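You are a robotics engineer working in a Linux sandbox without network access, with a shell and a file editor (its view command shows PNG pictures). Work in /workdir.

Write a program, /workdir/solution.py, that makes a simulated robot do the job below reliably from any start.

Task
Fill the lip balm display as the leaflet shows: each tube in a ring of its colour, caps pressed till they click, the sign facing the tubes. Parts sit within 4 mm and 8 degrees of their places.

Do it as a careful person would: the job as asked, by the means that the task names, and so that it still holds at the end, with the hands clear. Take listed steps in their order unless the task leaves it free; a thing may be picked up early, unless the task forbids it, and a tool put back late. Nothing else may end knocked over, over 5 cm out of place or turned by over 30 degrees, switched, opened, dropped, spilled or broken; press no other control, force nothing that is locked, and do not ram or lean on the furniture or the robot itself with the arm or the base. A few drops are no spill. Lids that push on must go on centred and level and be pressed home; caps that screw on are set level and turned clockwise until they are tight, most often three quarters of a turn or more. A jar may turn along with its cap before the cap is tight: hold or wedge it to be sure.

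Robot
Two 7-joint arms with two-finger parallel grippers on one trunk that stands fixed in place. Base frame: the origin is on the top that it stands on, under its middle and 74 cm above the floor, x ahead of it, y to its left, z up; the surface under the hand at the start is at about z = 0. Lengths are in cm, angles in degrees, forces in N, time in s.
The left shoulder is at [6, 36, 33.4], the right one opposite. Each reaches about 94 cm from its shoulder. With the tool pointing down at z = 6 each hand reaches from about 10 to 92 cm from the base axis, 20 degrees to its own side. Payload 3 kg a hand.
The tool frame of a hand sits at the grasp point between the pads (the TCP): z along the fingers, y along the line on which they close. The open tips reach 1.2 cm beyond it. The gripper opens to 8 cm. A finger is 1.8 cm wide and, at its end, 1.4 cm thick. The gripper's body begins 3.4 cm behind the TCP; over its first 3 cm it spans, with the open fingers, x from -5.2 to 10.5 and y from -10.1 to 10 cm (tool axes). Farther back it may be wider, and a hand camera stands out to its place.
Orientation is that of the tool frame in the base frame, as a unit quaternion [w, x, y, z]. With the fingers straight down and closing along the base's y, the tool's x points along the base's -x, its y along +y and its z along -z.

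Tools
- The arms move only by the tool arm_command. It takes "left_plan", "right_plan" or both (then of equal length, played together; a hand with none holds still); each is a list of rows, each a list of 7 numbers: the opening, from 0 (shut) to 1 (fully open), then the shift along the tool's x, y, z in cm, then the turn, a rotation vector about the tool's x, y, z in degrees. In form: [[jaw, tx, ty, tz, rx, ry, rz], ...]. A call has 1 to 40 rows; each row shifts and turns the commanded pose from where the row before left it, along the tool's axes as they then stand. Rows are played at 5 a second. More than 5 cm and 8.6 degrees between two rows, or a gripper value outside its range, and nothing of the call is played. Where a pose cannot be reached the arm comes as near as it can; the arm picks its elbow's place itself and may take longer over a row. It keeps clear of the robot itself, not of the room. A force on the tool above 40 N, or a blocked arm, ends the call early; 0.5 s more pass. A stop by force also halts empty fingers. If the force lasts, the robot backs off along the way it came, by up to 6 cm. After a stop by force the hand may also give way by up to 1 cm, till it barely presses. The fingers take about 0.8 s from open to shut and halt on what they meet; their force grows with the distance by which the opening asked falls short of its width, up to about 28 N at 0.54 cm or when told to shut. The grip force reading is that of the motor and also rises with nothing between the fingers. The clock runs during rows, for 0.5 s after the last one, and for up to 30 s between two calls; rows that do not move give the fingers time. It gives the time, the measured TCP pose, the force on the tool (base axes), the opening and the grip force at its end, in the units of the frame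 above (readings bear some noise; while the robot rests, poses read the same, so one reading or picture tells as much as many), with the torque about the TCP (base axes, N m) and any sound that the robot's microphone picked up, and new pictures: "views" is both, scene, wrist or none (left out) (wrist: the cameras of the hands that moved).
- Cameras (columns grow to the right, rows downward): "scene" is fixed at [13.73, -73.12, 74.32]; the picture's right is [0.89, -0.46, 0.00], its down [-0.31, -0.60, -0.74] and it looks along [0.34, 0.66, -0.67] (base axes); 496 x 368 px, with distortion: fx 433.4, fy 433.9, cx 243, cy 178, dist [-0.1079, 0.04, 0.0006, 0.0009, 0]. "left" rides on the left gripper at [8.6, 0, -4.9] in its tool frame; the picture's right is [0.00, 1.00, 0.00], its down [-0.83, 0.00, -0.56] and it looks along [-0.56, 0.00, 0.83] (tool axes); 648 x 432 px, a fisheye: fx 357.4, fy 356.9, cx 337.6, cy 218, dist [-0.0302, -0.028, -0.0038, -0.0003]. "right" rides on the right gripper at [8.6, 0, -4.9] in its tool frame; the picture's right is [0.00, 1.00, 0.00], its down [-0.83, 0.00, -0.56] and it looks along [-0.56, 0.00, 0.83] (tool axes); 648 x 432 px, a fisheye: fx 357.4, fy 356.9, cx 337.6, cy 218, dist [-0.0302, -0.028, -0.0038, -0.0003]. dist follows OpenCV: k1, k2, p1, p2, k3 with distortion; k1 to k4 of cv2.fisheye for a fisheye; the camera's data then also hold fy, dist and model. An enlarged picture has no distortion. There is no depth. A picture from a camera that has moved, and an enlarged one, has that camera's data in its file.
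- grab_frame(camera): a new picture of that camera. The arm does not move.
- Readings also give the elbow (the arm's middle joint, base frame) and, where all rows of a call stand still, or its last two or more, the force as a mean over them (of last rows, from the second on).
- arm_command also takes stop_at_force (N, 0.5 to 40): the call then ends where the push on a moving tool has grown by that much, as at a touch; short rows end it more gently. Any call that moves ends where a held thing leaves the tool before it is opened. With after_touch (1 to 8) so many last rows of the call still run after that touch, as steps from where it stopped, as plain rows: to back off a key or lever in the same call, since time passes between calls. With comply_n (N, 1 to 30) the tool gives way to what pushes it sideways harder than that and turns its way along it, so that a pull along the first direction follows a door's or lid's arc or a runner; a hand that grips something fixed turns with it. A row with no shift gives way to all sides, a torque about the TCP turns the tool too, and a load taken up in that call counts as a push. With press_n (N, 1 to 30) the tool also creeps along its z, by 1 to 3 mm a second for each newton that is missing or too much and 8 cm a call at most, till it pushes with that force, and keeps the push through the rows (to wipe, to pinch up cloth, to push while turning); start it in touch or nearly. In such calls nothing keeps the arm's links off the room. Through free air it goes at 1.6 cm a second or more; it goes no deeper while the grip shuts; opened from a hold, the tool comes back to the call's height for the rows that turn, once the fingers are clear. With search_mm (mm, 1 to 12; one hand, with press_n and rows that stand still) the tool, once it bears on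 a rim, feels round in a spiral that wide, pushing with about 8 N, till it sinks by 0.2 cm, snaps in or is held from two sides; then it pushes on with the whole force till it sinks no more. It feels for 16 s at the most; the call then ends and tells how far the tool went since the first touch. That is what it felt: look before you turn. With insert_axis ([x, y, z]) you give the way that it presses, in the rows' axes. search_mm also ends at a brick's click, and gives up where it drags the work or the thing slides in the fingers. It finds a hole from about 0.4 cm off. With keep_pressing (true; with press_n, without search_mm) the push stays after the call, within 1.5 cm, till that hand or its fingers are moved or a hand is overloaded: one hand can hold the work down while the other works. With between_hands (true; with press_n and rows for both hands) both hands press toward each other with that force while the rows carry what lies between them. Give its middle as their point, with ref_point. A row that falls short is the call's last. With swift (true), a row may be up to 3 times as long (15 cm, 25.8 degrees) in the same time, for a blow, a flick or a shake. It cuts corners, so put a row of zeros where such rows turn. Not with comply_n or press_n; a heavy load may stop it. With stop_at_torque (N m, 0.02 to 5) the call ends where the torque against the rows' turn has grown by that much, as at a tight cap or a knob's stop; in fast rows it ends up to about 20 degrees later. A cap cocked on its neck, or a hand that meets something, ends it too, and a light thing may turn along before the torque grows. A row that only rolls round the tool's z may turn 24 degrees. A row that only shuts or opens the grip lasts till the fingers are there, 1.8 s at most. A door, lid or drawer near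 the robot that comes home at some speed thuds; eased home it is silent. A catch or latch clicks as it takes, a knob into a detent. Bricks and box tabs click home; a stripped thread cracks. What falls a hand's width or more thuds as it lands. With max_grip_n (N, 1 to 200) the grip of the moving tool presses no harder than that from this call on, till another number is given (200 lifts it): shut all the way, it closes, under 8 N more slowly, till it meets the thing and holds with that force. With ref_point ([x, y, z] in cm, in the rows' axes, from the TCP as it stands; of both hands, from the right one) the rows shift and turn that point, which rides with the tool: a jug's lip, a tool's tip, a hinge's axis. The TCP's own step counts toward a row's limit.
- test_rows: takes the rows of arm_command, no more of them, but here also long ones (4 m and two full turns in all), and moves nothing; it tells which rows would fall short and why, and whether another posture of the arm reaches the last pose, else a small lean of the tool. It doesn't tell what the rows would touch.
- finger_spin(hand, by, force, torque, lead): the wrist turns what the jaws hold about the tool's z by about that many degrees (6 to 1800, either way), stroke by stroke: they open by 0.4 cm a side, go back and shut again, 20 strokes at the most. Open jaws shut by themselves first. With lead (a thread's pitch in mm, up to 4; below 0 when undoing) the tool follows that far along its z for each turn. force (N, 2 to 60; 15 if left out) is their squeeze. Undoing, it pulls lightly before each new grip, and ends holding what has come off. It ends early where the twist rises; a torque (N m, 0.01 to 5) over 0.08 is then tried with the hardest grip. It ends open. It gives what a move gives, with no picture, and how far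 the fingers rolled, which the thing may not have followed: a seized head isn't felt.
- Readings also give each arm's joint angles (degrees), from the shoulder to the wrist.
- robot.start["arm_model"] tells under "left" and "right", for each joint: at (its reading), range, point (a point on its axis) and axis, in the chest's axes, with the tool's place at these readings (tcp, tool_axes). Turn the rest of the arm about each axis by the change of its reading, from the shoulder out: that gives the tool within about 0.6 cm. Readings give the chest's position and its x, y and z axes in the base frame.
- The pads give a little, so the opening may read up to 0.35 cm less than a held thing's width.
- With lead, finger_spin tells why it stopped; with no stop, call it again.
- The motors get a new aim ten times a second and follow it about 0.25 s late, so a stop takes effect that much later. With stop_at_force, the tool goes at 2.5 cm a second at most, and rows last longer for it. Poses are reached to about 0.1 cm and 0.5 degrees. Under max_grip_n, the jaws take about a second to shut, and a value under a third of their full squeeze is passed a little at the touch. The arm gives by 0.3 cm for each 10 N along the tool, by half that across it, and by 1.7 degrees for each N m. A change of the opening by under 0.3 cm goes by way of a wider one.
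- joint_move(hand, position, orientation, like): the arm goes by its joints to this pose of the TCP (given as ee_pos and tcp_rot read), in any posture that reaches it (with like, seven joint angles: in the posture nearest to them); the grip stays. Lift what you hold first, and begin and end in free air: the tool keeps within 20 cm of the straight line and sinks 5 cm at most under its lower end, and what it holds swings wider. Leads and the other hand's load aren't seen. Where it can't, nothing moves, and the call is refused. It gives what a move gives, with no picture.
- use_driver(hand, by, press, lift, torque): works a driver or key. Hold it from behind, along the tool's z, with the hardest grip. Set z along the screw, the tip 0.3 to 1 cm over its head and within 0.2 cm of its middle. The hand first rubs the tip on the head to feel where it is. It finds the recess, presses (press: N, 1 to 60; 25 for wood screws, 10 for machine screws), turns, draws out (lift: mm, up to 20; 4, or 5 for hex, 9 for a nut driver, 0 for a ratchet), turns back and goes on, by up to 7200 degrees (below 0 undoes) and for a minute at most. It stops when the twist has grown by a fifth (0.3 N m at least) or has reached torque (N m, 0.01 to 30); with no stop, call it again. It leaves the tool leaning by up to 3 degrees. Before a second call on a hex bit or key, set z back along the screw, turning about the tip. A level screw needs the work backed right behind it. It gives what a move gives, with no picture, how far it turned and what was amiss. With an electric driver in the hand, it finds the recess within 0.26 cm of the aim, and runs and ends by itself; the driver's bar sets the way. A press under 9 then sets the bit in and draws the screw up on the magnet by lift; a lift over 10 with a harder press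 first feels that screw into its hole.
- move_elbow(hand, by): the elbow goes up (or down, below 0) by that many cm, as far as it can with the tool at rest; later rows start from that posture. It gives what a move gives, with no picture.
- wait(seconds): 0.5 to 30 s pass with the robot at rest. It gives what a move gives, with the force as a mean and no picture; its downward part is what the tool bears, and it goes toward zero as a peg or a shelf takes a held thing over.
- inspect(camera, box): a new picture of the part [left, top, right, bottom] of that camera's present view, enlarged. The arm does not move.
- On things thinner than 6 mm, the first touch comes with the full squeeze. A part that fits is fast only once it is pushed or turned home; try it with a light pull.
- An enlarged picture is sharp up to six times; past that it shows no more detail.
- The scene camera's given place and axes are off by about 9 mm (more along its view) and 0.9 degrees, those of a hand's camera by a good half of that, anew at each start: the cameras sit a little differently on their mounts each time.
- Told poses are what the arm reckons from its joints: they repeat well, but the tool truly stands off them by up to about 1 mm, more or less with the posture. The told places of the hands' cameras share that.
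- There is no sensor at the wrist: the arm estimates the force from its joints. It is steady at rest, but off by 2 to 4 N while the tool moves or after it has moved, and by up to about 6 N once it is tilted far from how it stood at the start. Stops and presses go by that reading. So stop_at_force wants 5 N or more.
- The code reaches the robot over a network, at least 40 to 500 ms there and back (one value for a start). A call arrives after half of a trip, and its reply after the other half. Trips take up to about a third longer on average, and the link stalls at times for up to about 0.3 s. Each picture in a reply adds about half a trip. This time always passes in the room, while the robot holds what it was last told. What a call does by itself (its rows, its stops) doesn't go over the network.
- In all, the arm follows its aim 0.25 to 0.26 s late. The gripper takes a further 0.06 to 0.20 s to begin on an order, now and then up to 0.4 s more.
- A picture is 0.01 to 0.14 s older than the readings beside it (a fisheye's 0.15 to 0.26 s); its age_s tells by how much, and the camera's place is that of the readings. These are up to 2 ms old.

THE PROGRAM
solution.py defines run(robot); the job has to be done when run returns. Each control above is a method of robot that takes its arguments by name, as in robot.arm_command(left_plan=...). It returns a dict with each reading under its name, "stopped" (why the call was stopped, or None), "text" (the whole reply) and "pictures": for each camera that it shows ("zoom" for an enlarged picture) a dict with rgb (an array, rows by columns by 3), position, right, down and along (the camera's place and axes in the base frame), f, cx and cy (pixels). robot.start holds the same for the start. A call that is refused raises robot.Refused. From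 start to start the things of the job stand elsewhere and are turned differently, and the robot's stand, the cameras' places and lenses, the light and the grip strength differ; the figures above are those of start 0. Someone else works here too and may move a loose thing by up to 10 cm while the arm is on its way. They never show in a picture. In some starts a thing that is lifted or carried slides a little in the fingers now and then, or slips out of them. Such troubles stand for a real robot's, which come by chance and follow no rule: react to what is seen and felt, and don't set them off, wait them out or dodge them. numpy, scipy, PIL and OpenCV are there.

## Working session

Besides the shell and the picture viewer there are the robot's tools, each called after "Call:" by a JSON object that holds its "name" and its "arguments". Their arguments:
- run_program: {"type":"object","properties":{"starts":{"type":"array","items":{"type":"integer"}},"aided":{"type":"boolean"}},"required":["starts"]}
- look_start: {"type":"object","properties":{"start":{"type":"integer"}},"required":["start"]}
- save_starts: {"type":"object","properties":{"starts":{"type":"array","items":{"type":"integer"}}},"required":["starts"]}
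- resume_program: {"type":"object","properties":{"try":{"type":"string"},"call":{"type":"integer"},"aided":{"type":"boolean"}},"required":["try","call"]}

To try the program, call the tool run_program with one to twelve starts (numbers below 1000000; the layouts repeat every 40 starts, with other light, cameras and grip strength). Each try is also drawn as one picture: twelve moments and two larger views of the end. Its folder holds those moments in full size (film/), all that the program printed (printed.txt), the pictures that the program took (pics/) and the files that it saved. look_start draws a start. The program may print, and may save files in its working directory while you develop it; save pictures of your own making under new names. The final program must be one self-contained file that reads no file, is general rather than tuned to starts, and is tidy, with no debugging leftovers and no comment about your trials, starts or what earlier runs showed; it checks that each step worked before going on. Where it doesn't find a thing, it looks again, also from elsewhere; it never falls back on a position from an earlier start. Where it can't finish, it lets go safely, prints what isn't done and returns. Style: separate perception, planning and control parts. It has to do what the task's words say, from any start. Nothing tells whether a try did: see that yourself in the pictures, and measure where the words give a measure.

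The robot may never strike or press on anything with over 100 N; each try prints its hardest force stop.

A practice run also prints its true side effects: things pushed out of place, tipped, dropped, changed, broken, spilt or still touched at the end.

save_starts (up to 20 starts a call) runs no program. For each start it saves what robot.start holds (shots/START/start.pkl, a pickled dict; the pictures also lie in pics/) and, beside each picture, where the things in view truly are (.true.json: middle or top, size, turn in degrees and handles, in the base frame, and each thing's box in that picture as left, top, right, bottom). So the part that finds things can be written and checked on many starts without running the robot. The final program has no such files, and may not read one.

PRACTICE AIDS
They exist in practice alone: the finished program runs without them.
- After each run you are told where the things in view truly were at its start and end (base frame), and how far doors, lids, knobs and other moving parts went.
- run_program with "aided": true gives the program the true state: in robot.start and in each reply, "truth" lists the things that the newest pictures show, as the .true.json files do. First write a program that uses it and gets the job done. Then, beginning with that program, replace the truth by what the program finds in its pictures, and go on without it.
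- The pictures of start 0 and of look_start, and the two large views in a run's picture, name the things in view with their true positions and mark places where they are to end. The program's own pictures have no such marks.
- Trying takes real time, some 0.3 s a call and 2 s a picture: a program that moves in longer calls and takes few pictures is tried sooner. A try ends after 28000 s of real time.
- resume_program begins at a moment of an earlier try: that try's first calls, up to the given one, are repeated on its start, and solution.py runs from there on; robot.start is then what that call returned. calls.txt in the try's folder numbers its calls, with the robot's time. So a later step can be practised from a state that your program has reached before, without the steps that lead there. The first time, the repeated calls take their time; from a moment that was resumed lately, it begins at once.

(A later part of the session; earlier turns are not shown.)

```bash
cd /workdir/dev; ls; wc -l src/*; ls ../runs | tail -20
```

```text
a.py
a.txt
b.txt
ba.py
bak
base.py
build.py
cal_c.npy
cal_cz.npy
cam.py
e1.py
e2.py
e3.py
e4.py
e5.py
e6.py
e7.py
e8.py
ed.py
ends0.pkl
lay0.png
lay1.png
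lg
m0.png
m1.png
meas.py
meas2.py
mkscenes.py
o.txt
o2.txt
plan0.pkl
plan20.pkl
plan9.pkl
plot.py
pol0.pkl
rec.py
rp.py
scenes.pkl
sheet.py
sol.py
src
stat.py
t.py
t1.py
t2.py
t3.py
t4.py
t5.py
t6.py
t7.py
t8.py
t89.py
tcal.py
tdiag.py
tdrop.py
tend2.py
tend3.py
tend4.py
tend5.py
tends.py
thol.py
tlean.py
tload.py
tlook.py
tmp1.py
tparts.py
tplan.py
truth.py
tseat.py
tshow.py
tsign.py
tsign2.py
tstock.py
tstray.py
tsurvey.py
v.png
v2.png
x1.py
x2.py
x3.py
x4.py
x5.py
    17 src/0_head.py
   418 src/1_geometry.py
   710 src/2_perception.py
   613 src/3_planning.py
   741 src/4_control.py
  2499 total
024_start262
024_start264
024_start265
024_start267
024_start270
025_start244
025_start250
025_start251
025_start253
025_start254
025_start255
025_start257
025_start258
026_start261
026_start263
026_start268
026_start271
026_start272
026_start273
x014_start89
```

```bash
cd /workdir/dev; grep -E "find_stray|look_on_display" ../runs/026_*/log.txt | cut -c1-220 | head -40; for d in ../runs/026_*; do echo == $d; cat $d/printed.txt | cut -c1-200 | tail -12; done
```

```text
../runs/026_start261/log.txt:look_on_display @244
../runs/026_start261/log.txt:    find_stray green 6 None
../runs/026_start261/log.txt:look_on_display @336
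../runs/026_start261/log.txt:    find_stray green 6 None
../runs/026_start261/log.txt:    find_stray white 6 (array([26.91,  4.45,  5.4 ]), array([ 0.76, -0.65, -0.  ]), 'err [ 0.01  0.05 -0.  ] yaw 48.0 tilt 90')
../runs/026_start261/log.txt:look_on_display @462
../runs/026_start261/log.txt:    find_stray green 6 None
../runs/026_start261/log.txt:    find_stray white 6 (array([36.16, -9.5 ,  3.86]), array([ 0., -0.,  1.]), 'err [ 0.06  0.   -0.04] yaw -177.0 tilt 0')
../runs/026_start263/log.txt:look_on_display @175
../runs/026_start263/log.txt:    find_stray orange 6 (array([ 19.4 , -18.15,   5.8 ]), array([ 0.  , -0.01,  1.  ]), 'err [-0.   -0.05  0.  ] yaw 112.0 tilt 2')
../runs/026_start263/log.txt:    find_stray green 6 None
../runs/026_start263/log.txt:look_on_display @309
../runs/026_start263/log.txt:    find_stray green 6 None
../runs/026_start263/log.txt:look_on_display @401
../runs/026_start263/log.txt:    find_stray green 6 None
../runs/026_start263/log.txt:    find_stray white 6 (array([19.37, -9.27,  3.86]), array([0., 0., 1.]), 'err [-0.13  0.03 -0.04] yaw 136.0 tilt 0')
../runs/026_start268/log.txt:look_on_display @207
../runs/026_start268/log.txt:    find_stray green 6 None
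../runs/026_start268/log.txt:    find_stray white 6 (array([43.03, -0.64,  5.63]), array([-0.  , -0.01,  1.  ]), 'err [ 0.13  0.16 -0.07] yaw 137.0 tilt 2')
../runs/026_start268/log.txt:look_on_display @323
../runs/026_start268/log.txt:    find_stray green 6 None
../runs/026_start268/log.txt:    find_stray white 6 (array([48.01, -2.4 ,  3.59]), array([-0.17,  0.98, -0.  ]), 'err [ 0.11  0.1  -0.01] yaw -170.0 tilt 90')
../runs/026_start271/log.txt:look_on_display @138
../runs/026_start271/log.txt:    find_stray green 6 None
../runs/026_start271/log.txt:look_on_display @214
../runs/026_start271/log.txt:    find_stray purple 6 (array([39.92,  4.65,  5.41]), array([0.89, 0.47, 0.01]), 'err [ 0.02 -0.05  0.01] yaw -62.0 tilt 90')
../runs/026_start271/log.txt:    find_stray green 6 None
../runs/026_start271/log.txt:look_on_display @310
../runs/026_start271/log.txt:    find_stray green 6 None
../runs/026_start272/log.txt:look_on_display @264
../runs/026_start272/log.txt:    find_stray green 6 None
../runs/026_start272/log.txt:look_on_display @387
../runs/026_start272/log.txt:    find_stray green 6 None
../runs/026_start272/log.txt:    find_stray white 6 None
../runs/026_start272/log.txt:look_on_display @539
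../runs/026_start272/log.txt:    find_stray green 6 None
../runs/026_start272/log.txt:    find_stray white 6 None
../runs/026_start273/log.txt:look_on_display @152
../runs/026_start273/log.txt:    find_stray purple 6 (array([31.65,  1.84,  5.54]), array([ 0.04, -1.  ,  0.01]), 'err [-0.15  0.04  0.14] yaw -179.0 tilt 90')
../runs/026_start273/log.txt:    find_stray green 6 None
== ../runs/026_start261
@197 the white cap slipped from the fingers
@280 the white cap slipped from the fingers
@408 the white cap slipped from the fingers
@569 undone []
@569 t 1182.2 pics 161 calls 569 drops 3
== ../runs/026_start263
@139 the orange tube slipped from the fingers
@273 the white cap slipped from the fingers
@347 the white cap slipped from the fingers
@528 undone []
@528 t 969.4 pics 150 calls 528 drops 3
== ../runs/026_start268
@169 the white cap slipped from the fingers
@267 the white cap slipped from the fingers
@470 undone []
@470 t 852.5 pics 128 calls 470 drops 2
== ../runs/026_start271
@100 the purple tube slipped from the fingers
@175 the purple tube slipped from the fingers
@274 the purple tube slipped from the fingers
@622 undone []
@622 t 1224.9 pics 167 calls 622 drops 3
== ../runs/026_start272
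@226 the white cap slipped from the fingers
@301 the cap's top was in doubt
@349 the white cap slipped from the fingers
@475 the cap's top was in doubt
@501 the white cap slipped from the fingers
@579 the cap's top was in doubt
@608 undone []
@608 t 1233.9 pics 162 calls 608 drops 3
== ../runs/026_start273
@115 the purple tube is not in its place
@240 the purple tube slipped from the fingers
@419 the white cap slipped from the fingers
@499 the white cap is no longer as it was seen
@579 undone []
@579 t 1093.0 pics 160 calls 579 drops 3
```

```bash
cd /workdir/dev; grep -vE "measure_|^\s+(move|call)" ../runs/026_start261/log.txt | cut -c1-170 | awk '/@190/,0' | grep -E "@|find_stray|choose" | head -90
```

```text
(no output)
```

```bash
cd /workdir/dev; cat src/4_control.py | sed -n 1,380p
```

```text
# =============================================================================
# Control
# =============================================================================

class Trouble(Exception):
    """A step did not go as planned."""


class Surprise(Trouble):
    """A trouble after which things may no longer be where they were seen."""


class Stuck(Trouble):
    """An arm did not get where it was sent."""


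class Hand:
    """Moves one arm and takes its camera's pictures."""

    def __init__(self, robot, name):
        self.robot, self.name = robot, name
        self.arm = Arm(name, robot.start["arm_model"][name], np.array(robot.start["chest position"]))
        self.camera = Camera()
        self.reading = robot.start
        self.opening = 8.0
        self.load = None
        self.parked = self.clicked = False
        self.first_view = self.view(robot.start["pictures"][name])

    @property
    def at(self):
        return np.array(self.reading[f"{self.name}_ee_pos"])

    @property
    def axes(self):
        w, x, y, z = self.reading[f"{self.name}_tcp_rot"]
        return Rotation.from_quat([x, y, z, w]).as_matrix()

    @property
    def gap(self):
        return self.reading[f"{self.name}_finger_gap"]

    @property
    def force(self):
        return np.array(self.reading[f"{self.name}_ft_force"])

    @property
    def joints(self):
        return np.array(self.reading[f"{self.name}_joint angles"])

    @property
    def pose(self):
        yaw = heading(self.axes[:, 1]) - 90.0
        fingers = self.axes[:, 2] @ about_z(yaw)
        return Pose(self.at, yaw, float(np.degrees(np.arctan2(-fingers[0], -fingers[2]))))

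    @property
    def held(self):
        """The load in the base frame."""
        return self.load.moved(self.axes, self.at)

    def rows(self, poses, step, turn=8.3):
        """Rows from where the tool is through the poses."""
        rows, at, axes = [], self.at, self.axes
        for pose in poses:
            spin = Rotation.from_matrix(axes.T @ pose.axes).as_rotvec(degrees=True)
            count = int(max(norms(pose.at - at) / step, norms(spin) / turn)) + 1
            for _ in range(count):
                rows.append([self.opening / 8.0, *((pose.at - at) @ axes / count), *(spin / count)])
                axes = axes @ turned(spin / count)
            at = pose.at
        return [[float(value) for value in row] for row in rows]

    def still(self, count):
        return [[self.opening / 8.0, 0.0, 0.0, 0.0, 0.0, 0.0, 0.0]] * count

    def play(self, rows, **options):
        """Play rows. Gives the reason if they were stopped."""
        self.parked = False
        for first in range(0, len(rows), 40):
            self.reading = self.robot.arm_command(**{f"{self.name}_plan": rows[first:first + 40]},
                                                  views="none", **options)
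            self.clicked |= "snap" in self.reading["text"]
            if self.reading["stopped"]:
                break
        if self.load and self.gap < 0.5 * width_across(self.load):
            name, self.load = self.load.name, None
            raise Surprise(f"the {name} slipped from the fingers")
        return self.reading["stopped"]

    def go(self, *poses, step=4.6):
        """Move through free air, and make sure that the tool got there."""
        for way in (poses, poses[-1:]):
            stopped = self.play(self.rows(way, step) + self.still(2))
            if stopped:
                raise Surprise(f"the {self.name} arm was {stopped}")
            miss = norms(self.at - poses[-1].at)
            if miss < 0.5 and np.abs(self.axes - poses[-1].axes).max() < 0.05:
                return
            if miss > 3.0:
                break
        raise Stuck(f"the {self.name} arm fell short")

    def lower(self, pose, force, step=0.2):
        """Go gently to a pose, or till something pushes back. Tells whether it did."""
        return bool(self.play(self.rows([pose], step) + self.still(1), stop_at_force=force))

    def nudge(self, rise, step=0.2):
        """Raise the commanded pose straight up, whatever the tool bears."""
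        count = int(abs(rise) / step) + 1
        shift = [float(value) for value in self.axes[2] * rise / count]
        return bool(self.play([[self.opening / 8.0, *shift, 0.0, 0.0, 0.0]] * count + self.still(1)))

    def set_opening(self, opening):
        self.opening = float(np.clip(opening, 0.0, 8.0))
        self.play(self.still(2))

    def let_go(self):
        self.load = None
        self.set_opening(self.gap + RELEASE_SLACK + 0.1)

    def press(self):
        """Push straight down, a little harder each time, till something clicks. Then ease off."""
        level, rest, pressed = self.at[2], self.force[2], 0.0
        for depth in (0.9, 0.25, 0.25, 0.25):
            if self.clicked or self.force[2] - rest > 26.0:
                break
            if self.nudge(-depth):
                return
            pressed += depth
        self.nudge(pressed - (level - self.at[2]), 0.4)

    def reaches(self, poses):
        rows = self.rows(poses, 60.0, 100.0)[:40]
        while norms(np.array(rows)[:, 1:4]).sum() > 390.0 or norms(np.array(rows)[:, 4:]).sum() > 700.0:
            rows.pop()
        return "every row is in reach" in self.robot.test_rows(**{f"{self.name}_plan": rows})["text"]

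    def swing(self, pose):
        """Go by the joints to a pose high up, in the arm's plain posture with the elbow up."""
        joints, (x, y, z, w) = self.arm.posture(pose), Rotation.from_matrix(pose.axes).as_quat().tolist()
        if joints is not None:
            with suppress(self.robot.Refused):
                self.reading = self.robot.joint_move(hand=self.name, position=pose.at.tolist(),
                                                     orientation=[w, x, y, z], like=joints.tolist())

    def view(self, picture):
        return View(picture, self.camera, self.at, self.axes, self.gap)

    def look(self, target=None, radius=None):
        """The whole picture, or an enlarged one of radius round target."""
        if target is None:
            return self.view(self.robot.grab_frame(camera=self.name)["pictures"][self.name])
        first = self.first_view
        local = (target - self.at) @ self.axes
        middle = first.project(first.tool_at + first.tool_axes @ local)
        half = int(np.clip(first.focal[0] * radius / norms(local - LENS), 54, 214))
        column, row = np.clip(middle, half, np.array(first.size[::-1]) - half).astype(int)
        box = [int(v) for v in (column - half, row - half, column + half, row + half)]
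        return self.view(self.robot.inspect(camera=self.name, box=box)["pictures"]["zoom"])


class Mover:
    """Takes the hands about the table, one at a time, and has them look."""
    SURVEY = [(53.0, 14.0, -90.0), (38.0, 14.0, 0.0), (24.0, 14.0, 0.0),
              (24.0, 42.0, 0.0), (38.0, 42.0, 0.0), (53.0, 42.0, -90.0)]

    def __init__(self, hands, planner):
        self.hands, self.planner = hands, planner
        self.survey_shifts = cycle((0.0, -7.0, 6.0))

    def travel(self, hand, goal):
        legs = self.planner.route(hand.arm, hand.pose, goal, max(hand.opening, hand.gap), hand.load)
        if legs is None:
            raise Trouble("there is no free way")
        for leg in legs:
            if len(leg) > 1 or norms(leg[0].at - hand.at) > 0.3 or np.abs(leg[0].axes - hand.axes).max() > 0.03:
                hand.go(*leg, step=1.5 if leg[-1].at[2] < hand.at[2] and len(leg) < 3 else 4.6)

    def can_visit(self, hand, *visits):
        """Whether the arm gets from where it is through each visit: a list of poses that begins in the open."""
        poses = [hand.pose]
        for visit in visits:
            legs = self.planner.route(hand.arm, poses[-1], visit[0], 3.0, hand.load)
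            if legs is None:
                return False
            poses += [pose for leg in legs for pose in leg[(len(leg) - 1) % 4::4]] + visit[1:]
        return hand.reaches(poses[1:])

    def draw_in(self, hand):
        if hand.at[2] < 24.0:
            self.travel(hand, hand.arm.drawn_in(hand.pose))
        else:
            hand.go(hand.arm.drawn_in(hand.pose))

    def fly(self, hand, goal):
        """Go to a pose high over the table, where nothing stands."""
        if hand.at[2] < 29.0 or hand.at[0] > 55.0:
            self.draw_in(hand)
        hand.go(*hand.arm.sweep(hand.pose, goal))

    def park(self, hand):
        if not hand.parked:
            self.fly(hand, hand.arm.aside())
            hand.parked = True

    def back_off(self, hand, stuck):
        """Get a hand clear of the things after a trouble, and a stuck arm into its plain posture."""
        with suppress(Trouble):
            if hand.at[2] < 16.0:
                hand.nudge(4.0, 1.0)
            if stuck:
                hand.nudge(max(26.0 - hand.at[2], 0.0), 2.0)
                if hand.at[2] > 20.0:
                    hand.swing(hand.arm.drawn_in(hand.pose))

    def take_turn(self, hand):
        """Clear the table for this hand."""
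        for other in self.hands:
            if other is not hand:
                self.park(other)
        if abs(hand.joints[2]) > 40.0 and not hand.load:
            self.draw_in(hand)
            hand.swing(hand.pose)

    def by_readiness(self):
        return sorted(self.hands, key=lambda hand: hand.parked)

    def survey(self):
        """Views of the whole table, each time from other places."""
        views, shift = [], next(self.survey_shifts)
        for hand in self.by_readiness():
            self.take_turn(hand)
            side, hand.opening = hand.arm.side, 8.0
            for x, y, yaw in self.SURVEY[::-1 if hand.parked else 1]:
                pose = Pose(np.array([x, (y + shift) * side, 38.0]), yaw * side, 30.0)
                self.fly(hand, pose.shifted(-pose.axes @ LENS))
                views.append(hand.look())
        return views

    def views_round(self, target, distances, count, radius=None, hand=None, **ways):
        """Views of a place from several sides, enlarged to radius if that is given.

        They are taken by the given hand, else by whichever hand gets there.
        """
        views = []
        for hand in [hand] if hand else self.by_readiness():
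            for pose in self.planner.viewpoints(hand.arm, target, distances, count + 4, **ways):
                if len(views) < count:
                    self.take_turn(hand)
                    if self.can_visit(hand, [pose]):
                        self.travel(hand, pose)
                        views.append(hand.look(target, radius) if radius else hand.look())
            if len(views) > 1:
                break
        return views


class Watcher:
    """Keeps the scene true to what the cameras show."""

    def __init__(self, mover, scene):
        self.mover, self.scene = mover, scene

    def get_to_know(self):
        """Find the block, learn both cameras on it, and then find all else."""
        scene, hands = self.scene, self.mover.hands
        for hand in hands:
            hand.camera.mount = np.zeros(6)
        views = self.mover.survey()
        own = {hand: [view for view in views if view.camera is hand.camera] for hand in hands}
        for hand in hands:
            hand.camera.table_tint = table_tint(own[hand])
        scene.block = find_block(views, scene)
        if scene.block is None:
            raise Trouble("the display is not in sight")
        self.find_fixtures(views)
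        for hand in self.mover.by_readiness():
            close = self.mover.views_round(scene.block.place([0.0, -1.0, 3.8]), (21.0, 26.0), 4, 10.0, hand)
            scene.block, support = calibrate(hand.camera, close, own[hand], scene.block)
            if support < 0.75:
                raise Trouble("the pictures of the display do not agree")
        scene.colours = ring_colours(views, scene.block)
        self.find_fixtures(views)
        self.find_loose(views)
        if scene.sign is None:
            raise Trouble("the sign is not in sight")

    def find_fixtures(self, views):
        scene = self.scene
        scene.leaflet = None
        if not scene.sign_fitted:
            scene.sign = find_sign(views, scene) or scene.sign
            scene.holder = scene.sign.holder() if scene.sign else scene.holder
        scene.leaflet = find_leaflet(views, scene)
        scene.trays = find_trays(views, scene)

    def find_loose(self, views):
        """Find the loose parts. Where one is lacking, look closer at what faintly resembles it."""
        scene = self.scene
        found = find_parts(views, scene)
        scene.loose = scene.likeliest(found)
        scene.clutter = find_clutter(views, scene)
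        faint = [part for part in found if part not in scene.loose and part.colour in scene.lacking(scene.loose)]
        for part in sorted(faint, key=lambda part: -part.score)[:3]:
            if part.colour in scene.lacking(scene.loose) and self.look_closer(part.centre):
                scene.clutter = find_clutter(views, scene)

    def find_block_again(self, views):
        scene = self.scene
        block, support = measure_block(views, scene.block, scene.fitted(), rough=True)
        if support < 0.5:
            block = find_block(views, scene)
            if block is None:
                raise Trouble("the display is not in sight")
            block, _ = measure_block(views, block, replace(scene, block=block).fitted(), rough=True)
        scene.block = block
        if scene.sign_fitted:
            scene.sign = block.sign_seat()

    def look_everywhere(self):
        views = self.mover.survey()
        self.find_block_again(views)
        self.take_stock()
        self.find_fixtures(views)
        self.find_loose(views)
        self.look_on_display()

    def look_on_display(self):
        """Find the parts that are lacking because they have fallen on the display itself."""
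        scene = self.scene
        lacking = scene.lacking([part for part in scene.loose if part.score > 0.5])
        if lacking:
            views = self.mover.views_round(scene.block.place([0.0, 0.0, 4.5]), (26.0, 30.0), 6, 11.5)
            strays = [find_stray(views, scene, colour) for colour in lacking]
            scene.loose = scene.likeliest(scene.loose + [part for part in strays if part])

    def look_round(self, place):
        if not self.look_closer(place):
            self.look_everywhere()

    def look_closer(self, place):
        """Find the loose parts near a place anew, keeping those out of sight. Tells whether that could be done."""
        scene = self.scene
        views = self.mover.views_round(place * [1, 1, 0] + UP, (28.0, 33.0), 3)
        if len(views) < 2:
            return False
        found = find_parts(views, scene, place, 13.0)
        kept = [part for part in scene.loose if all(new.shape.distance(part.centre) > 0.5 for new in found)
                and (norms((part.centre - place)[:2]) > 12.0 or part in scene.strays()
                     or sum(view.sees(part.centre[None], scene.large())[0] for view in views) < 2)]
        scene.loose = scene.likeliest(kept + found)
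        return True

    def take_stock(self):
        """See which rings hold tubes and caps, how far these are on, and whether the sign stands in its slot."""
        scene = self.scene
        views = self.mover.views_round(scene.block.place([0.0, -1.0, 6.5]), (27.0, 31.0), 3, 11.0)
        self.find_block_again(views)
        for ring in range(len(RINGS)):
            blockers = scene.large() + scene.fitted(ring)
            seeing = [view for view in views if view.sees(scene.seat("cap", ring).centre[None], blockers)[0]]
            if seeing:
                tube, cap = (height_in_seat(seeing, scene.seat(kind, ring), blockers) for kind in ("tube", "cap"))
                scene.note_seen(ring, tube is not None or cap is not None, cap)
        if scene.sign_fitted or scene.sign is None:
            seat = scene.seat("sign")
            scene.sign_fitted = lean_in_slot(views, seat, scene.block.shapes() + scene.fitted()) is not None
            scene.sign = seat if scene.sign_fitted else None

    def lose(self, part):
        self.scene.loose.remove(part)
        self.look_round(part.centre)
        raise Trouble(f"the {part.name} is no longer as it was seen")

    def check_ends(self, cap):
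        """Look at a cap's ends from close by, to tell the closed one from the open one."""
        yaws = heading(cap.axis) + np.add.outer([0.0, 180.0], [0.0, 20.0, -20.0, 40.0, -40.0]).ravel()
```

```bash
cd /workdir/dev; sed -n 380,745p src/4_control.py
```

```text
        yaws = heading(cap.axis) + np.add.outer([0.0, 180.0], [0.0, 20.0, -20.0, 40.0, -40.0]).ravel()
        ways = {} if abs(cap.axis[2]) > 0.9 else dict(yaws=yaws, pitches=(-25.0, -12.0))
        views = (self.mover.views_round(cap.centre, (17.0, 21.0), 3, 3.0, **ways)
                 or self.mover.views_round(cap.centre, (24.0, 29.0), 3, 3.0))
        fits = [locate_part([view], cap, self.scene.solids(but=cap)) for view in views]
        votes = [closed_end(view, seen) for view, (seen, support) in zip(views, fits) if support > 0.3]
        if views and not votes:
            self.lose(cap)
        cap.axis, cap.ends_known = cap.axis * (-1.0 if sum(votes) < 0.0 else 1.0), True

    def sight_part(self, hand, grasp):
        """Measure a part on the way down to it, or first from the side if it is hidden from above."""
        scene, mover, planner, known = self.scene, self.mover, self.mover.planner, grasp.thing
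        lookout, blockers = planner.lookout(grasp), scene.solids(but=known)
        if lookout:
            mover.travel(hand, lookout)
            views = [hand.look()]
        else:
            views = mover.views_round(known.centre, (18.0, 24.0), 2, 9.0, hand)
        part, support = locate_part(views, known, blockers)
        if views and support < 0.35:
            self.lose(known)
        strangers = [new for new in find_parts(views, scene, known.centre, 11.0)
                     if new.score > 0.6 and all(old.shape.distance(new.centre) > 1.0 for old in scene.loose)]
        if strangers and planner.rooms([grasp.pose], grasp.gap, [new.shape for new in strangers])[0] < TIGHT:
            self.look_round(known.centre)
            raise Trouble(f"something has been put beside the {known.name}")
        mover.travel(hand, grasp.following(part).shifted(grasp.entry))
        if planner.shows(hand.pose, known):
            close = hand.look(part.centre, LENGTH[part.kind] / 2 + 1.5)
            part, support = locate_part([close], part, blockers)
            if support < 0.45:
                self.lose(known)
            if known.kind == "cap" and not known.ends_known and closed_end(close, part) < 0.0:
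                self.check_ends(known)
                raise Trouble("the cap's top was in doubt")
        return part

    def sight_sign(self, hand, grasp):
        pose, views = self.mover.planner.lookout(grasp), []
        for spot in (pose.shifted(-6.0 * grasp.thing.axes[:, 1]), pose):
            self.mover.travel(hand, spot)
            views.append(hand.look())
        sign, support = measure_sign(views, grasp.thing, [])
        if support < 0.45:
            raise Surprise("the sign is no longer where it was")
        hand.go(grasp.following(sign).shifted(grasp.entry), step=1.5)
        return sign

    @staticmethod
    def check_load(hand, view=None):
        load, support = measure_load(view or hand.look(hand.held.centre, 4.2), hand.load)
        if support > 0.45:
            hand.load = load

    def sight_block(self, hand):
        """Measure the load and the block from over the seat."""
        scene, view = self.scene, hand.look()
        if hand.load.kind != "sign":
            self.check_load(hand)
        block, support = measure_block([view], scene.block, [hand.held.shape] + scene.fitted(), rough=True)
        if support < 0.5:
            self.find_block_again(self.mover.views_round(scene.block.origin + UP, (32.0, 37.0), 3, hand=hand))
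            raise Trouble("the display is no longer where it was")
        scene.block = block

    def sight_seat(self, hand, ring):
        """Measure the load and its seat in one close picture. Gives the seat."""
        scene, kind = self.scene, hand.load.kind
        seat = scene.seat(kind, ring)
        mouth = seat.foot + ENTRY[kind] * UP
        view = hand.look() if kind == "sign" else hand.look((mouth + hand.held.centre) / 2, 4.2)
        self.check_load(hand, view)
        blockers = [hand.held.shape] + scene.fitted(ring)
        if kind == "cap":
            tube, support = measure_part([view], scene.seat("tube", ring), blockers + scene.block.shapes(), TUBE_DOUBT)
            centre = tube.centre + (seat.centre[2] - tube.centre[2]) * tube.axis
            return replace(seat, centre=centre) if support > 0.45 else seat
        block, support = measure_block([view], scene.block, blockers, fine=True)
        if support > 0.45:
            scene.block = block
        return scene.seat(kind, ring)

    def confirm(self, hand, seat, ring):
        """Make sure that what the hand has let go of is in its seat. Gives how it sits: its height or its lean."""
        scene, sign = self.scene, seat.kind == "sign"
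        measure, blockers = lean_in_slot if sign else height_in_seat, scene.block.shapes() + scene.fitted(ring)
        result = measure([hand.look() if sign else hand.look(seat.centre, 4.5)], seat, blockers)
        if result is None:
            result = measure(self.mover.views_round(seat.centre + UP, (24.0, 29.0), 2, 8.0), seat, blockers)
        if result is None:
            raise Surprise(f"the {seat.name} is not in its place")
        return result


class Job:
    """Does the steps of the leaflet in order, and checks each of them."""
    STEPS = [(kind, ring) for row in ROWS for kind in ("tube", "cap") for ring in row] + [("sign", None)]
    ATTEMPTS = 14

    def __init__(self, robot):
        self.hands = [Hand(robot, name) for name in HANDS]
        arms = [hand.arm for hand in self.hands]
        self.scene = Scene(robot_shapes(arms))
        self.planner = Planner(arms, self.scene)
        self.mover = Mover(self.hands, self.planner)
        self.watcher = Watcher(self.mover, self.scene)
        self.surprised = False
        self.sign_home = None
        self.attempts = dict.fromkeys(self.STEPS, 0)
        self.tried = {step: [] for step in self.STEPS}

    # --- Handling ---

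    def pick(self, hand, grasp):
        scene, sign = self.scene, grasp.thing.kind == "sign"
        hand.opening = grasp.gap
        thing = self.watcher.sight_sign(hand, grasp) if sign else self.watcher.sight_part(hand, grasp)
        pose = grasp.following(thing)
        hand.go(pose.shifted(grasp.entry - 0.3 * unit(grasp.entry)))
        if hand.lower(pose, 8.0, 0.4):
            raise Surprise(f"the hand met something beside the {thing.name}")
        hand.set_opening(0.0)
        load = squared(thing, hand.pose)
        if not -0.3 < hand.gap - width_across(load) < 0.25 or hand.gap < 0.2:
            hand.set_opening(grasp.gap)
            raise Surprise(f"the fingers missed the {thing.name}")
        hand.load = load
        if sign:
            scene.sign, self.sign_home = None, hand.pose
        else:
            scene.loose.remove(grasp.thing)
        hand.go(hand.pose.shifted(grasp.entry * [1, 1, 0] + 3.5 * UP), step=1.0)

    def put_down(self, hand):
        """Set a tube or cap on a free spot, or the sign back where it stood."""
        sign = hand.load.kind == "sign"
        if not sign:
            self.watcher.check_load(hand)
        goal = self.sign_home if sign else self.planner.set_down(hand.arm, hand.load, hand.held)
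        if goal is None:
            raise Trouble(f"there is no place for the {hand.load.name}")
        self.mover.travel(hand, goal.shifted((5.0 if sign else 3.0) * UP))
        hand.lower(goal.shifted(-0.1 * UP), 6.0, 0.3)
        thing = hand.held
        hand.let_go()
        hand.go(hand.pose.shifted(HOVER * UP), step=1.5)
        if sign:
            self.scene.sign = thing
        else:
            self.watcher.look_round(thing.centre)

    def seating(self, hand, load, ring):
        """The best pose in reach that has the load in its seat, or None."""
        seatings = self.planner.seatings(hand.arm, load, self.scene.seat(load.kind, ring), ring, 5)
        return next((pose for _, pose in seatings if self.mover.can_visit(hand, [pose.shifted(HOVER * UP), pose])), None)

    def square_sign(self, hand, yaw):
        """Rest the sign's edge on the block beside the slot: that levels it, and tells how low it hangs."""
        block = self.scene.block
        rest = Sign(block.place(SLOT - [0.0, 1.3, 0.0]) + SIGN_HALF[2] * UP, about_z(block.yaw))
        pose = holding_pose(hand.load, rest.centre, yaw)
        hand.go(pose.at_height(max(hand.at[2], pose.at[2] + 2.5)))
        if not hand.lower(pose.shifted(-2.0 * UP), 9.0, 0.4):
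            raise Surprise("the sign did not meet the display")
        hand.load = in_hand(rest, hand.at, hand.axes)
        hand.nudge(1.0, 0.5)

    def insert(self, hand, ring, yaw, short):
        """Aim and lower the load to so far short of its seat, at most thrice. Gives the seat, or None."""
        kind = hand.load.kind
        seat = self.scene.seat(kind, ring)
        for offset in (0.0, 0.2, -0.2):
            if kind == "sign":
                yaw = seat.yaw + 180.0 * (hand.load.axes[0, 0] > 0)
                self.square_sign(hand, yaw)
            hand.go(holding_pose(hand.load, seat.centre + (ENTRY[kind] + 1.4) * UP, yaw), step=1.2)
            seat = self.watcher.sight_seat(hand, ring)
            goal = holding_pose(hand.load, seat.centre + offset * direction(yaw), yaw)
            for rise in (0.8, 0.35):
                hand.go(goal.shifted((ENTRY[kind] + rise) * UP), step=0.7)
            depth = {"tube": short if short > 0.5 else -0.2, "cap": 0.25, "sign": -0.3}[kind]
            hand.lower(goal.shifted(depth * UP), 9.0)
            if hand.at[2] - goal.at[2] < max(depth, 0.0) + (0.55 if depth < 0.5 else 0.35):
                return seat
            hand.nudge(ENTRY[kind], 0.5)
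        return None

    def fit(self, hand, ring):
        """Put the load in its seat and let go. Tells whether that could be done."""
        scene, kind = self.scene, hand.load.kind
        for _ in range(3):
            pose = self.seating(hand, hand.load, ring)
            if pose is None:
                return False
            self.mover.travel(hand, pose.shifted(HOVER * UP))
            planned, aim = hand.load, scene.seat(kind, ring).centre
            self.watcher.sight_block(hand)
            if norms(hand.load.foot - planned.foot) < 0.5 and angle_between(hand.load.axis, planned.axis) < 6.0:
                break
        hand.clicked = False
        seat = self.insert(hand, ring, pose.yaw, (pose.at + pose.axes @ planned.centre - aim)[2])
        if seat is None:
            if kind == "sign":
                raise Trouble("the sign does not go into its slot")
            return False
        if kind == "cap":
            hand.press()
        elif kind == "sign":
            hand.go(hand.pose.shifted(-SIGN_REST * seat.axes[:, 1]))
        hand.let_go()
        scene.note_fitted(kind, ring, hand.clicked)
        if kind == "sign":
            self.leave_sign(hand, seat)
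        else:
            hand.go(hand.pose.shifted(5.0 * UP), step=1.5)
            self.watcher.confirm(hand, seat, ring)
        return True

    def leave_sign(self, hand, seat):
        """Draw back from the sign. If it has toppled across its slot, rest it on a wall of the slot anew."""
        hold, above = hand.pose, hand.pose.shifted(5.0 * UP)
        for shift in (2.0 * SIGN_REST, -0.3 * SIGN_REST, None):
            hand.set_opening(3.6)
            hand.go(above, step=1.0)
            if self.watcher.confirm(hand, seat, None) < 2.7 or shift is None:
                return
            self.mover.take_turn(hand)
            self.mover.travel(hand, above)
            if hand.lower(hold.shifted(shift * seat.axes[:, 1]), 8.0, 0.4):
                raise Trouble("the fingers met the sign")
            hand.set_opening(0.0)
            hand.let_go()

    def press_cap(self, ring):
        """Press a cap that sits loosely on its tube with the shut fingertips."""
        under_tips = Part("cap", "white", (FINGER_REACH + LENGTH["cap"] / 2) * UP, -UP)
        for hand in self.mover.by_readiness():
            self.mover.take_turn(hand)
            pose = self.seating(hand, under_tips, ring)
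            if pose:
                hand.opening, hand.clicked = 0.0, False
                self.mover.travel(hand, pose.shifted(3.0 * UP))
                hand.lower(pose.shifted(-0.3 * UP), 7.0)
                hand.press()
                hand.nudge(4.0, 1.0)
                if not hand.clicked:
                    raise Surprise("the cap did not click")
                return self.scene.unpressed.discard(ring)
        raise Trouble("the cap cannot be pressed")

    # --- The order of the job ---

    def choose(self, seat, ring, tried):
        """The best transfer not yet tried that the robot finds in reach, and its hand."""
        def refused(transfer):
            grasp = transfer.grasp
            return any(grasp.arm is old.arm and norms(grasp.pose.at - old.pose.at) < 1.0
                       and np.abs(grasp.pose.axes - old.pose.axes).max() < 0.1 for old in tried)

        for _ in range(8):
            things = self.scene.like(seat)
            strays = [part for part in self.scene.strays() if part in things]
            transfers = (self.planner.transfers(strays, seat, ring, refused)
                         or self.planner.transfers(things, seat, ring, refused))
            if not transfers:
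                break
            for transfer in transfers[:4]:
                grasp = transfer.grasp
                if seat.kind == "cap" and abs(grasp.thing.axis[2]) < 0.9 and not grasp.thing.ends_known:
                    self.watcher.check_ends(grasp.thing)
                    break
                tried.append(grasp)
                hand = next(hand for hand in self.hands if hand.arm is grasp.arm)
                self.mover.take_turn(hand)
                if hand.gap > grasp.gap + 1.0:
                    hand.set_opening(grasp.gap)
                visit = [self.planner.lookout(grasp) or grasp.above, grasp.above, grasp.pose, grasp.above]
                if self.mover.can_visit(hand, visit, [transfer.goal.shifted(4.0 * UP), transfer.goal]):
                    return hand, transfer
        tried.clear()
        raise Surprise(f"no {seat.name} is in sight and in reach")

    def attempt(self, kind, ring):
        """One go at a step."""
        seat = self.scene.seat(kind, ring)
        hand = next((hand for hand in self.hands if hand.load), None)
        if hand is None:
            if kind == "cap" and ring in self.scene.unpressed:
                return self.press_cap(ring)
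            hand, transfer = self.choose(seat, ring, self.tried[kind, ring])
            self.pick(hand, transfer.grasp)
            if not transfer.seats:
                return self.put_down(hand)
        if hand.load.name != seat.name or not self.fit(hand, ring):
            self.put_down(hand)

    def trying(self, action, *arguments):
        """Do something, and tell whether it worked. After a trouble the hand draws back."""
        try:
            action(*arguments)
            return True
        except (Trouble, self.hands[0].robot.Refused) as trouble:
            print(trouble)
            self.surprised |= isinstance(trouble, Surprise)
            for hand in self.hands:
                if not hand.parked:
                    self.mover.back_off(hand, isinstance(trouble, Stuck))
            return False

    def next_step(self):
        """The first step that is still to do and has not been given up, or None."""
        return next(((kind, ring) for kind, ring in self.STEPS
                     if not self.scene.is_done(kind, ring) and self.attempts[kind, ring] < self.ATTEMPTS
                     and (kind != "cap" or ring in self.scene.tubes)), None)

    def work(self):
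        """Do step after step. After a surprise, look the table over as soon as the hands are empty."""
        while True:
            if self.surprised and not any(hand.load for hand in self.hands):
                self.trying(self.watcher.look_everywhere)
                self.surprised = False
            step = self.next_step()
            if step is None:
                return
            self.attempts[step] += 1
            self.trying(self.attempt, *step)

    def empty(self, hand):
        """Put the load away; failing that, let go of it where it first touches."""
        if not any(self.trying(self.put_down, hand) or not hand.load for _ in range(2)):
            hand.lower(hand.pose.at_height(1.0), 6.0, 0.5)
            hand.let_go()
            hand.nudge(HOVER, 1.0)

    def finish(self):
        """Look the display over, and end with both hands empty and high above the table."""
        _, right = self.hands
        for hand in self.hands:
            if hand.load:
                self.empty(hand)
        self.watcher.take_stock()
        self.mover.take_turn(right)
        self.mover.fly(right, Pose(np.array([45.0, -15.0, 36.0]), 0.0))

    def do(self):
        """Do the job. Gives the steps that are not done."""
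        if any(self.trying(self.watcher.get_to_know) for _ in range(3)):
            for _ in range(3):
                self.work()
                if self.trying(self.finish) and self.next_step() is None:
                    break
                self.surprised = True
        return [step for step in self.STEPS if not self.scene.is_done(*step)]


def run(robot):
    undone = Job(robot).do()
    for kind, ring in undone:
        print("Not done: " + ("the sign" if kind == "sign" else f"the {kind} for ring {ring + 1}"))
    if not undone:
        print("The display is filled.")
```

```bash
cd /workdir/dev; cat lg; head -c 1500 ../runs/026_start261/log.txt; echo; ./lg 026_start261 195 260 150 | grep -v measure_ | head -50
```

```text
#!/bin/bash
# lg run a b [width] [all]
f=/workdir/runs/$1/log.txt
if [ -z "$5" ]; then grep -v '^  #[0-9]* t[0-9]' $f; else cat $f; fi | awk -v a=$2 -v b=$3 '/^[a-z_]+ @[0-9]+|^  #[0-9]+/{match($0,/[@#][0-9]+/); k=substr($0,RSTART+1,RLENGTH-1)+0} k>=a && k<=b' | cut -c1-${4:-200}
get_to_know @0
  #1 t2 arm r 4  [54.25, -22.91, 31.04] F [0.6, 1.2, -0.1] g 8.0 q [9, -7, 6, 130, 1, 57, 14]
  #2 t6 arm r 17  [31.64, -66.56, 31.91] F [-0.4, 1.3, -1.5] g 8.0 q [-25, -27, -23, 146, -12, 60, 10]
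  #3 t7 arm l 3  [50.97, 22.02, 31.02] F [-0.1, -1.0, -0.6] g 8.0 q [11, -12, 6, 135, 2, 57, 16]
  #4 t11 arm l 14  [53.04, 8.93, 29.43] F [1.5, -0.7, 0.5] g 8.0 q [24, 12, 16, 108, -26, 82, -42]
  #5 p000 
  #6 t15 arm l 14  [42.93, 14.05, 29.42] F [-0.1, -1.0, 0.7] g 8.0 q [17, -1, 8, 124, 12, 85, 21]
  #7 p001 
  #8 t18 arm l 7  [29.05, 14.02, 29.49] F [1.5, -0.9, -0.6] g 8.0 q [21, -23, 12, 146, 20, 84, 24]
  #9 p002 
  #10 t22 arm l 11  [28.95, 42.03, 29.52] F [0.9, -0.6, -0.4] g 8.0 q [1, -35, -10, 155, -9, 90, -4]
  #11 p003 
  #12 t25 arm l 7  [43.02, 42.02, 29.5] F [-0.5, -0.3, 0.4] g 8.0 q [3, -9, -10, 132, -5, 87, -5]
  #13 p004 
  #14 t29 arm l 14  [52.97, 37.0, 29.5] F [0.5, 0.9, 0.1] g 8.0 q [12, -8, -4, 135, -34, 63, -63]
  #15 p005 
  #16 t35 arm l 21  [31.58, 66.54, 31.91] F [0.8, 0.0, 0.6] g 8.0 q [-23, -28, -26, 146, -13, 60, 11]
  #17 t40 arm r 21  [53.02, -37.04, 29.41] F [1.5, -0.5, 0.5] g 8.0 q [10, -8, -2, 134, -34, 63, -63]
  #18 p006 
  #19 t44 arm r 14  [43.05, -41.99, 29.5] F [1.0, 1.1, 0.3] g 8.0 q [0, -9, -8, 132, -4, 86, -5]
  #20 p007 
  #21 t47 arm r 7  [28.96, -42.03, 29.43] F [-0.1, 0.6, -0.7] g 8.0 q [-1, -35, -9, 155, -8, 90, -5]
  #22 p008 
  #23 t51 arm r 11  [29.04, -13.98, 29.43] F [0.8, 0.8, 1.0] g 8.0 q [19, -23, 14, 146, 20,
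look_everywhere @198
  #201 p052 
  #203 p053 
  #205 p054 
  #207 p055 
  #209 p056 
  #211 p057 
  #214 p058 
  #216 p059 
  #218 p060 
  #220 p061 
  #222 p062 
  #224 p063 
take_stock @224
  #229 p064 [191, 72, 481, 362]
  #232 p065 [212, 90, 464, 342]
  #235 p066 [210, 91, 462, 343]
    height_in_seat orange tube None
    height_in_seat white cap -0.02
    height_in_seat purple tube -0.09
    height_in_seat white cap None
    height_in_seat purple tube -0.09
    height_in_seat white cap None
    height_in_seat orange tube -0.09
    height_in_seat white cap None
    height_in_seat green tube None
    height_in_seat white cap None
    height_in_seat orange tube None
    height_in_seat white cap None
    height_in_seat green tube None
    height_in_seat white cap None
    find_parts w(45.2,11.2)0.93 w(49.5,27.2)0.80 w(40.3,17.4)0.84 w(24.8,36.5)0.73 o(51.1,-33.6)0.57 g(50.6,-28.4)0.45 w(10.8,4.8)0.40 gL(36.9,-56.1)0
look_closer @235
  #238 p067 
  #241 p068 
  #244 p069 
    find_parts o(51.0,-33.5)0.78 wL(36.0,-32.1)0.53 wL(42.2,-34.8)0.52 wL(36.4,-37.3)0.47 wL(42.4,-40.0)0.47
look_on_display @244
  #247 p070 [179, 58, 495, 374]
  #250 p071 [203, 80, 475, 352]
  #255 p072 [202, 79, 474, 351]
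  #258 p073 [200, 77, 474, 351]
```

```bash
cd /workdir/dev; ./lg 026_start261 258 569 260 | grep -v measure_ | grep -vE "^  #|height_in_seat" | head -70; cat x5.py | head -60
```

```text
    find_stray green 6 None
attempt @264 cap 1
pick @266 left white cap [45.21 11.18  1.05] pose [45.21 11.18  1.7 ] 260 0.0 gap 3.2 cost 1.2
    find_parts w(45.2,11.1)0.96
    closed_end 0.03
fit @275
INJECT white cap
PRINT the white cap slipped from the fingers
look_everywhere @281
take_stock @307
    find_parts w(40.3,17.2)0.80 w(49.6,27.1)0.82 w(24.7,36.4)0.61 o(51.2,-33.6)0.69 g(23.2,-34.7)0.47 g(50.7,-28.4)0.51 w(11.0,4.7)0.36 gL(36.1,-55.0)0.28 gL(28.1,-53.5)0.27 w(39.4,41.9)0.23 g(26.8,-54.1)0.21 w(43.0,42.9)0.22 gL(42.2,-58.1)0.24
look_closer @318
    find_parts wL(39.5,42.4)0.25 wL(43.1,42.9)0.28 wL(34.6,40.5)0.22 wL(27.9,43.0)0.21
look_closer @327
    find_parts w(42.9,42.5)0.30 wL(39.5,42.6)0.28 wL(33.0,40.6)0.25
look_on_display @336
    find_stray green 6 None
    find_stray white 6 (array([26.91,  4.45,  5.4 ]), array([ 0.76, -0.65, -0.  ]), 'err [ 0.01  0.05 -0.  ] yaw 48.0 tilt 90')
attempt @354 cap 1
check_ends @354
    closed_end 0.02
    closed_end 0.07
    closed_end 0.02
pick @369 left white cap [26.91  4.45  5.4 ] pose [27.19  4.3   6.41] 169 -25.0 gap 4.1 cost 5.1
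    find_parts
put_down @377
look_closer @384
    find_parts w(45.4,-15.9)0.62 g(50.4,-28.3)0.50
attempt @393 cap 1
pick @394 left white cap [ 45.35 -15.93   1.05] pose [ 45.35 -15.93   1.7 ] 260 0.0 gap 3.2 cost 0.0
    find_parts w(45.5,-16.1)0.87 g(49.4,-25.5)0.27
    closed_end 0.03
fit @403
INJECT white cap
PRINT the white cap slipped from the fingers
look_everywhere @409
take_stock @435
    find_parts w(49.6,27.2)0.80 w(40.3,17.4)0.79 w(24.7,36.5)0.65 g(23.2,-34.8)0.46 g(50.7,-28.2)0.45 o(51.1,-33.6)0.66 gL(36.9,-56.1)0.36 w(10.9,4.8)0.32 gL(31.6,-54.6)0.27 wL(43.0,43.1)0.23 w(39.4,41.9)0.22 gL(42.3,-58.1)0.23
look_closer @444
    find_parts w(42.9,42.5)0.31 wL(39.4,42.5)0.29 wL(33.6,40.8)0.28
look_closer @453
    find_parts wL(43.1,43.0)0.26 wL(39.6,42.0)0.24 wL(32.9,48.9)0.20 wL(34.7,40.5)0.22
look_on_display @462
    find_stray green 6 None
    find_stray white 6 (array([36.16, -9.5 ,  3.86]), array([ 0., -0.,  1.]), 'err [ 0.06  0.   -0.04] yaw -177.0 tilt 0')
attempt @482 cap 1
pick @486 left white cap [36.16 -9.5   3.86] pose [36.16 -9.5   5.11] 0 0.0 gap 3.2 cost 1.2
    find_parts
    closed_end 0.03
fit @495
confirm @509
attempt @510 cap 2
pick @511 left white cap [49.58 27.18  1.05] pose [49.58 27.18  1.7 ] 180 0.0 gap 3.2 cost 1.5
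    find_parts w(49.5,27.1)0.95 wL(46.3,18.0)0.39
    closed_end 0.02
fit @522
confirm @537
attempt @538 cap 3
pick @544 right white cap [10.92  4.75  1.05] pose [11.07  4.8   1.79] 200 -30.0 gap 3.2 cost 4.2
    find_parts w(11.3,5.0)0.50 w(15.3,2.9)0.26
    closed_end 0.01
fit @554
confirm @568
PRINT undone []
PRINT t 1182.2 pics 161 calls 569 drops 3
_sight = Watcher.sight_block
def _dropping(self, hand):
    rng = _S['rng']
    if hand.load.kind != 'sign' and _S['drops'] < 3 and rng.random() < (0.25 if hand.load.kind == 'tube' else 0.45):
        _S['drops'] += 1; log('INJECT', hand.load.name)
        to = self.scene.block.place([rng.uniform(-8.5, 8.5), rng.uniform(-5.5, 5.5), 0.0]) - hand.held.centre
        hand.go(hand.pose.shifted(to * [1, 1, 0] - (3.5 if hand.load.kind == 'cap' else 1.0) * UP), step=1.5)
        hand.play([[(hand.gap + 0.6) / 8, 0, 0, 0, 0, 0, 0]] * 3 + hand.still(4))
    return _sight(self, hand)
Watcher.sight_block = _dropping
_trace(Watcher, 'look_on_display')
_tell('find_stray', lambda r, v, s, c: (c, len(v), r and (r.centre, r.axis, _true(r.kind, r.centre))))
_choose = Job.choose
def _once(self, *a):
    try: return _choose(self, *a)
    except Surprise:
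        _S['none'] = _S.get('none', 0) + 1
        assert _S['none'] < 2, 'gave up'
        raise
Job.choose = _once
def run(robot):
    _S['rng'] = np.random.default_rng(int(abs(sum(robot.start['left_ee_pos']) * 1000 + robot.start['pictures']['left']['rgb'].sum()))); _S['drops'] = 0; _S['limit'] = 750
    job = _S['job'] = Job(Recorder(robot)); job.STEPS = job.STEPS[:8]
    job.finish = lambda: None
    try: print('undone', job.do())
    except Exception as e: log(_tb.format_exc()); print(repr(e))
    print('t', _S['t'], 'pics', _S['n'], 'calls', _S['k'], 'drops', _S['drops'])
```

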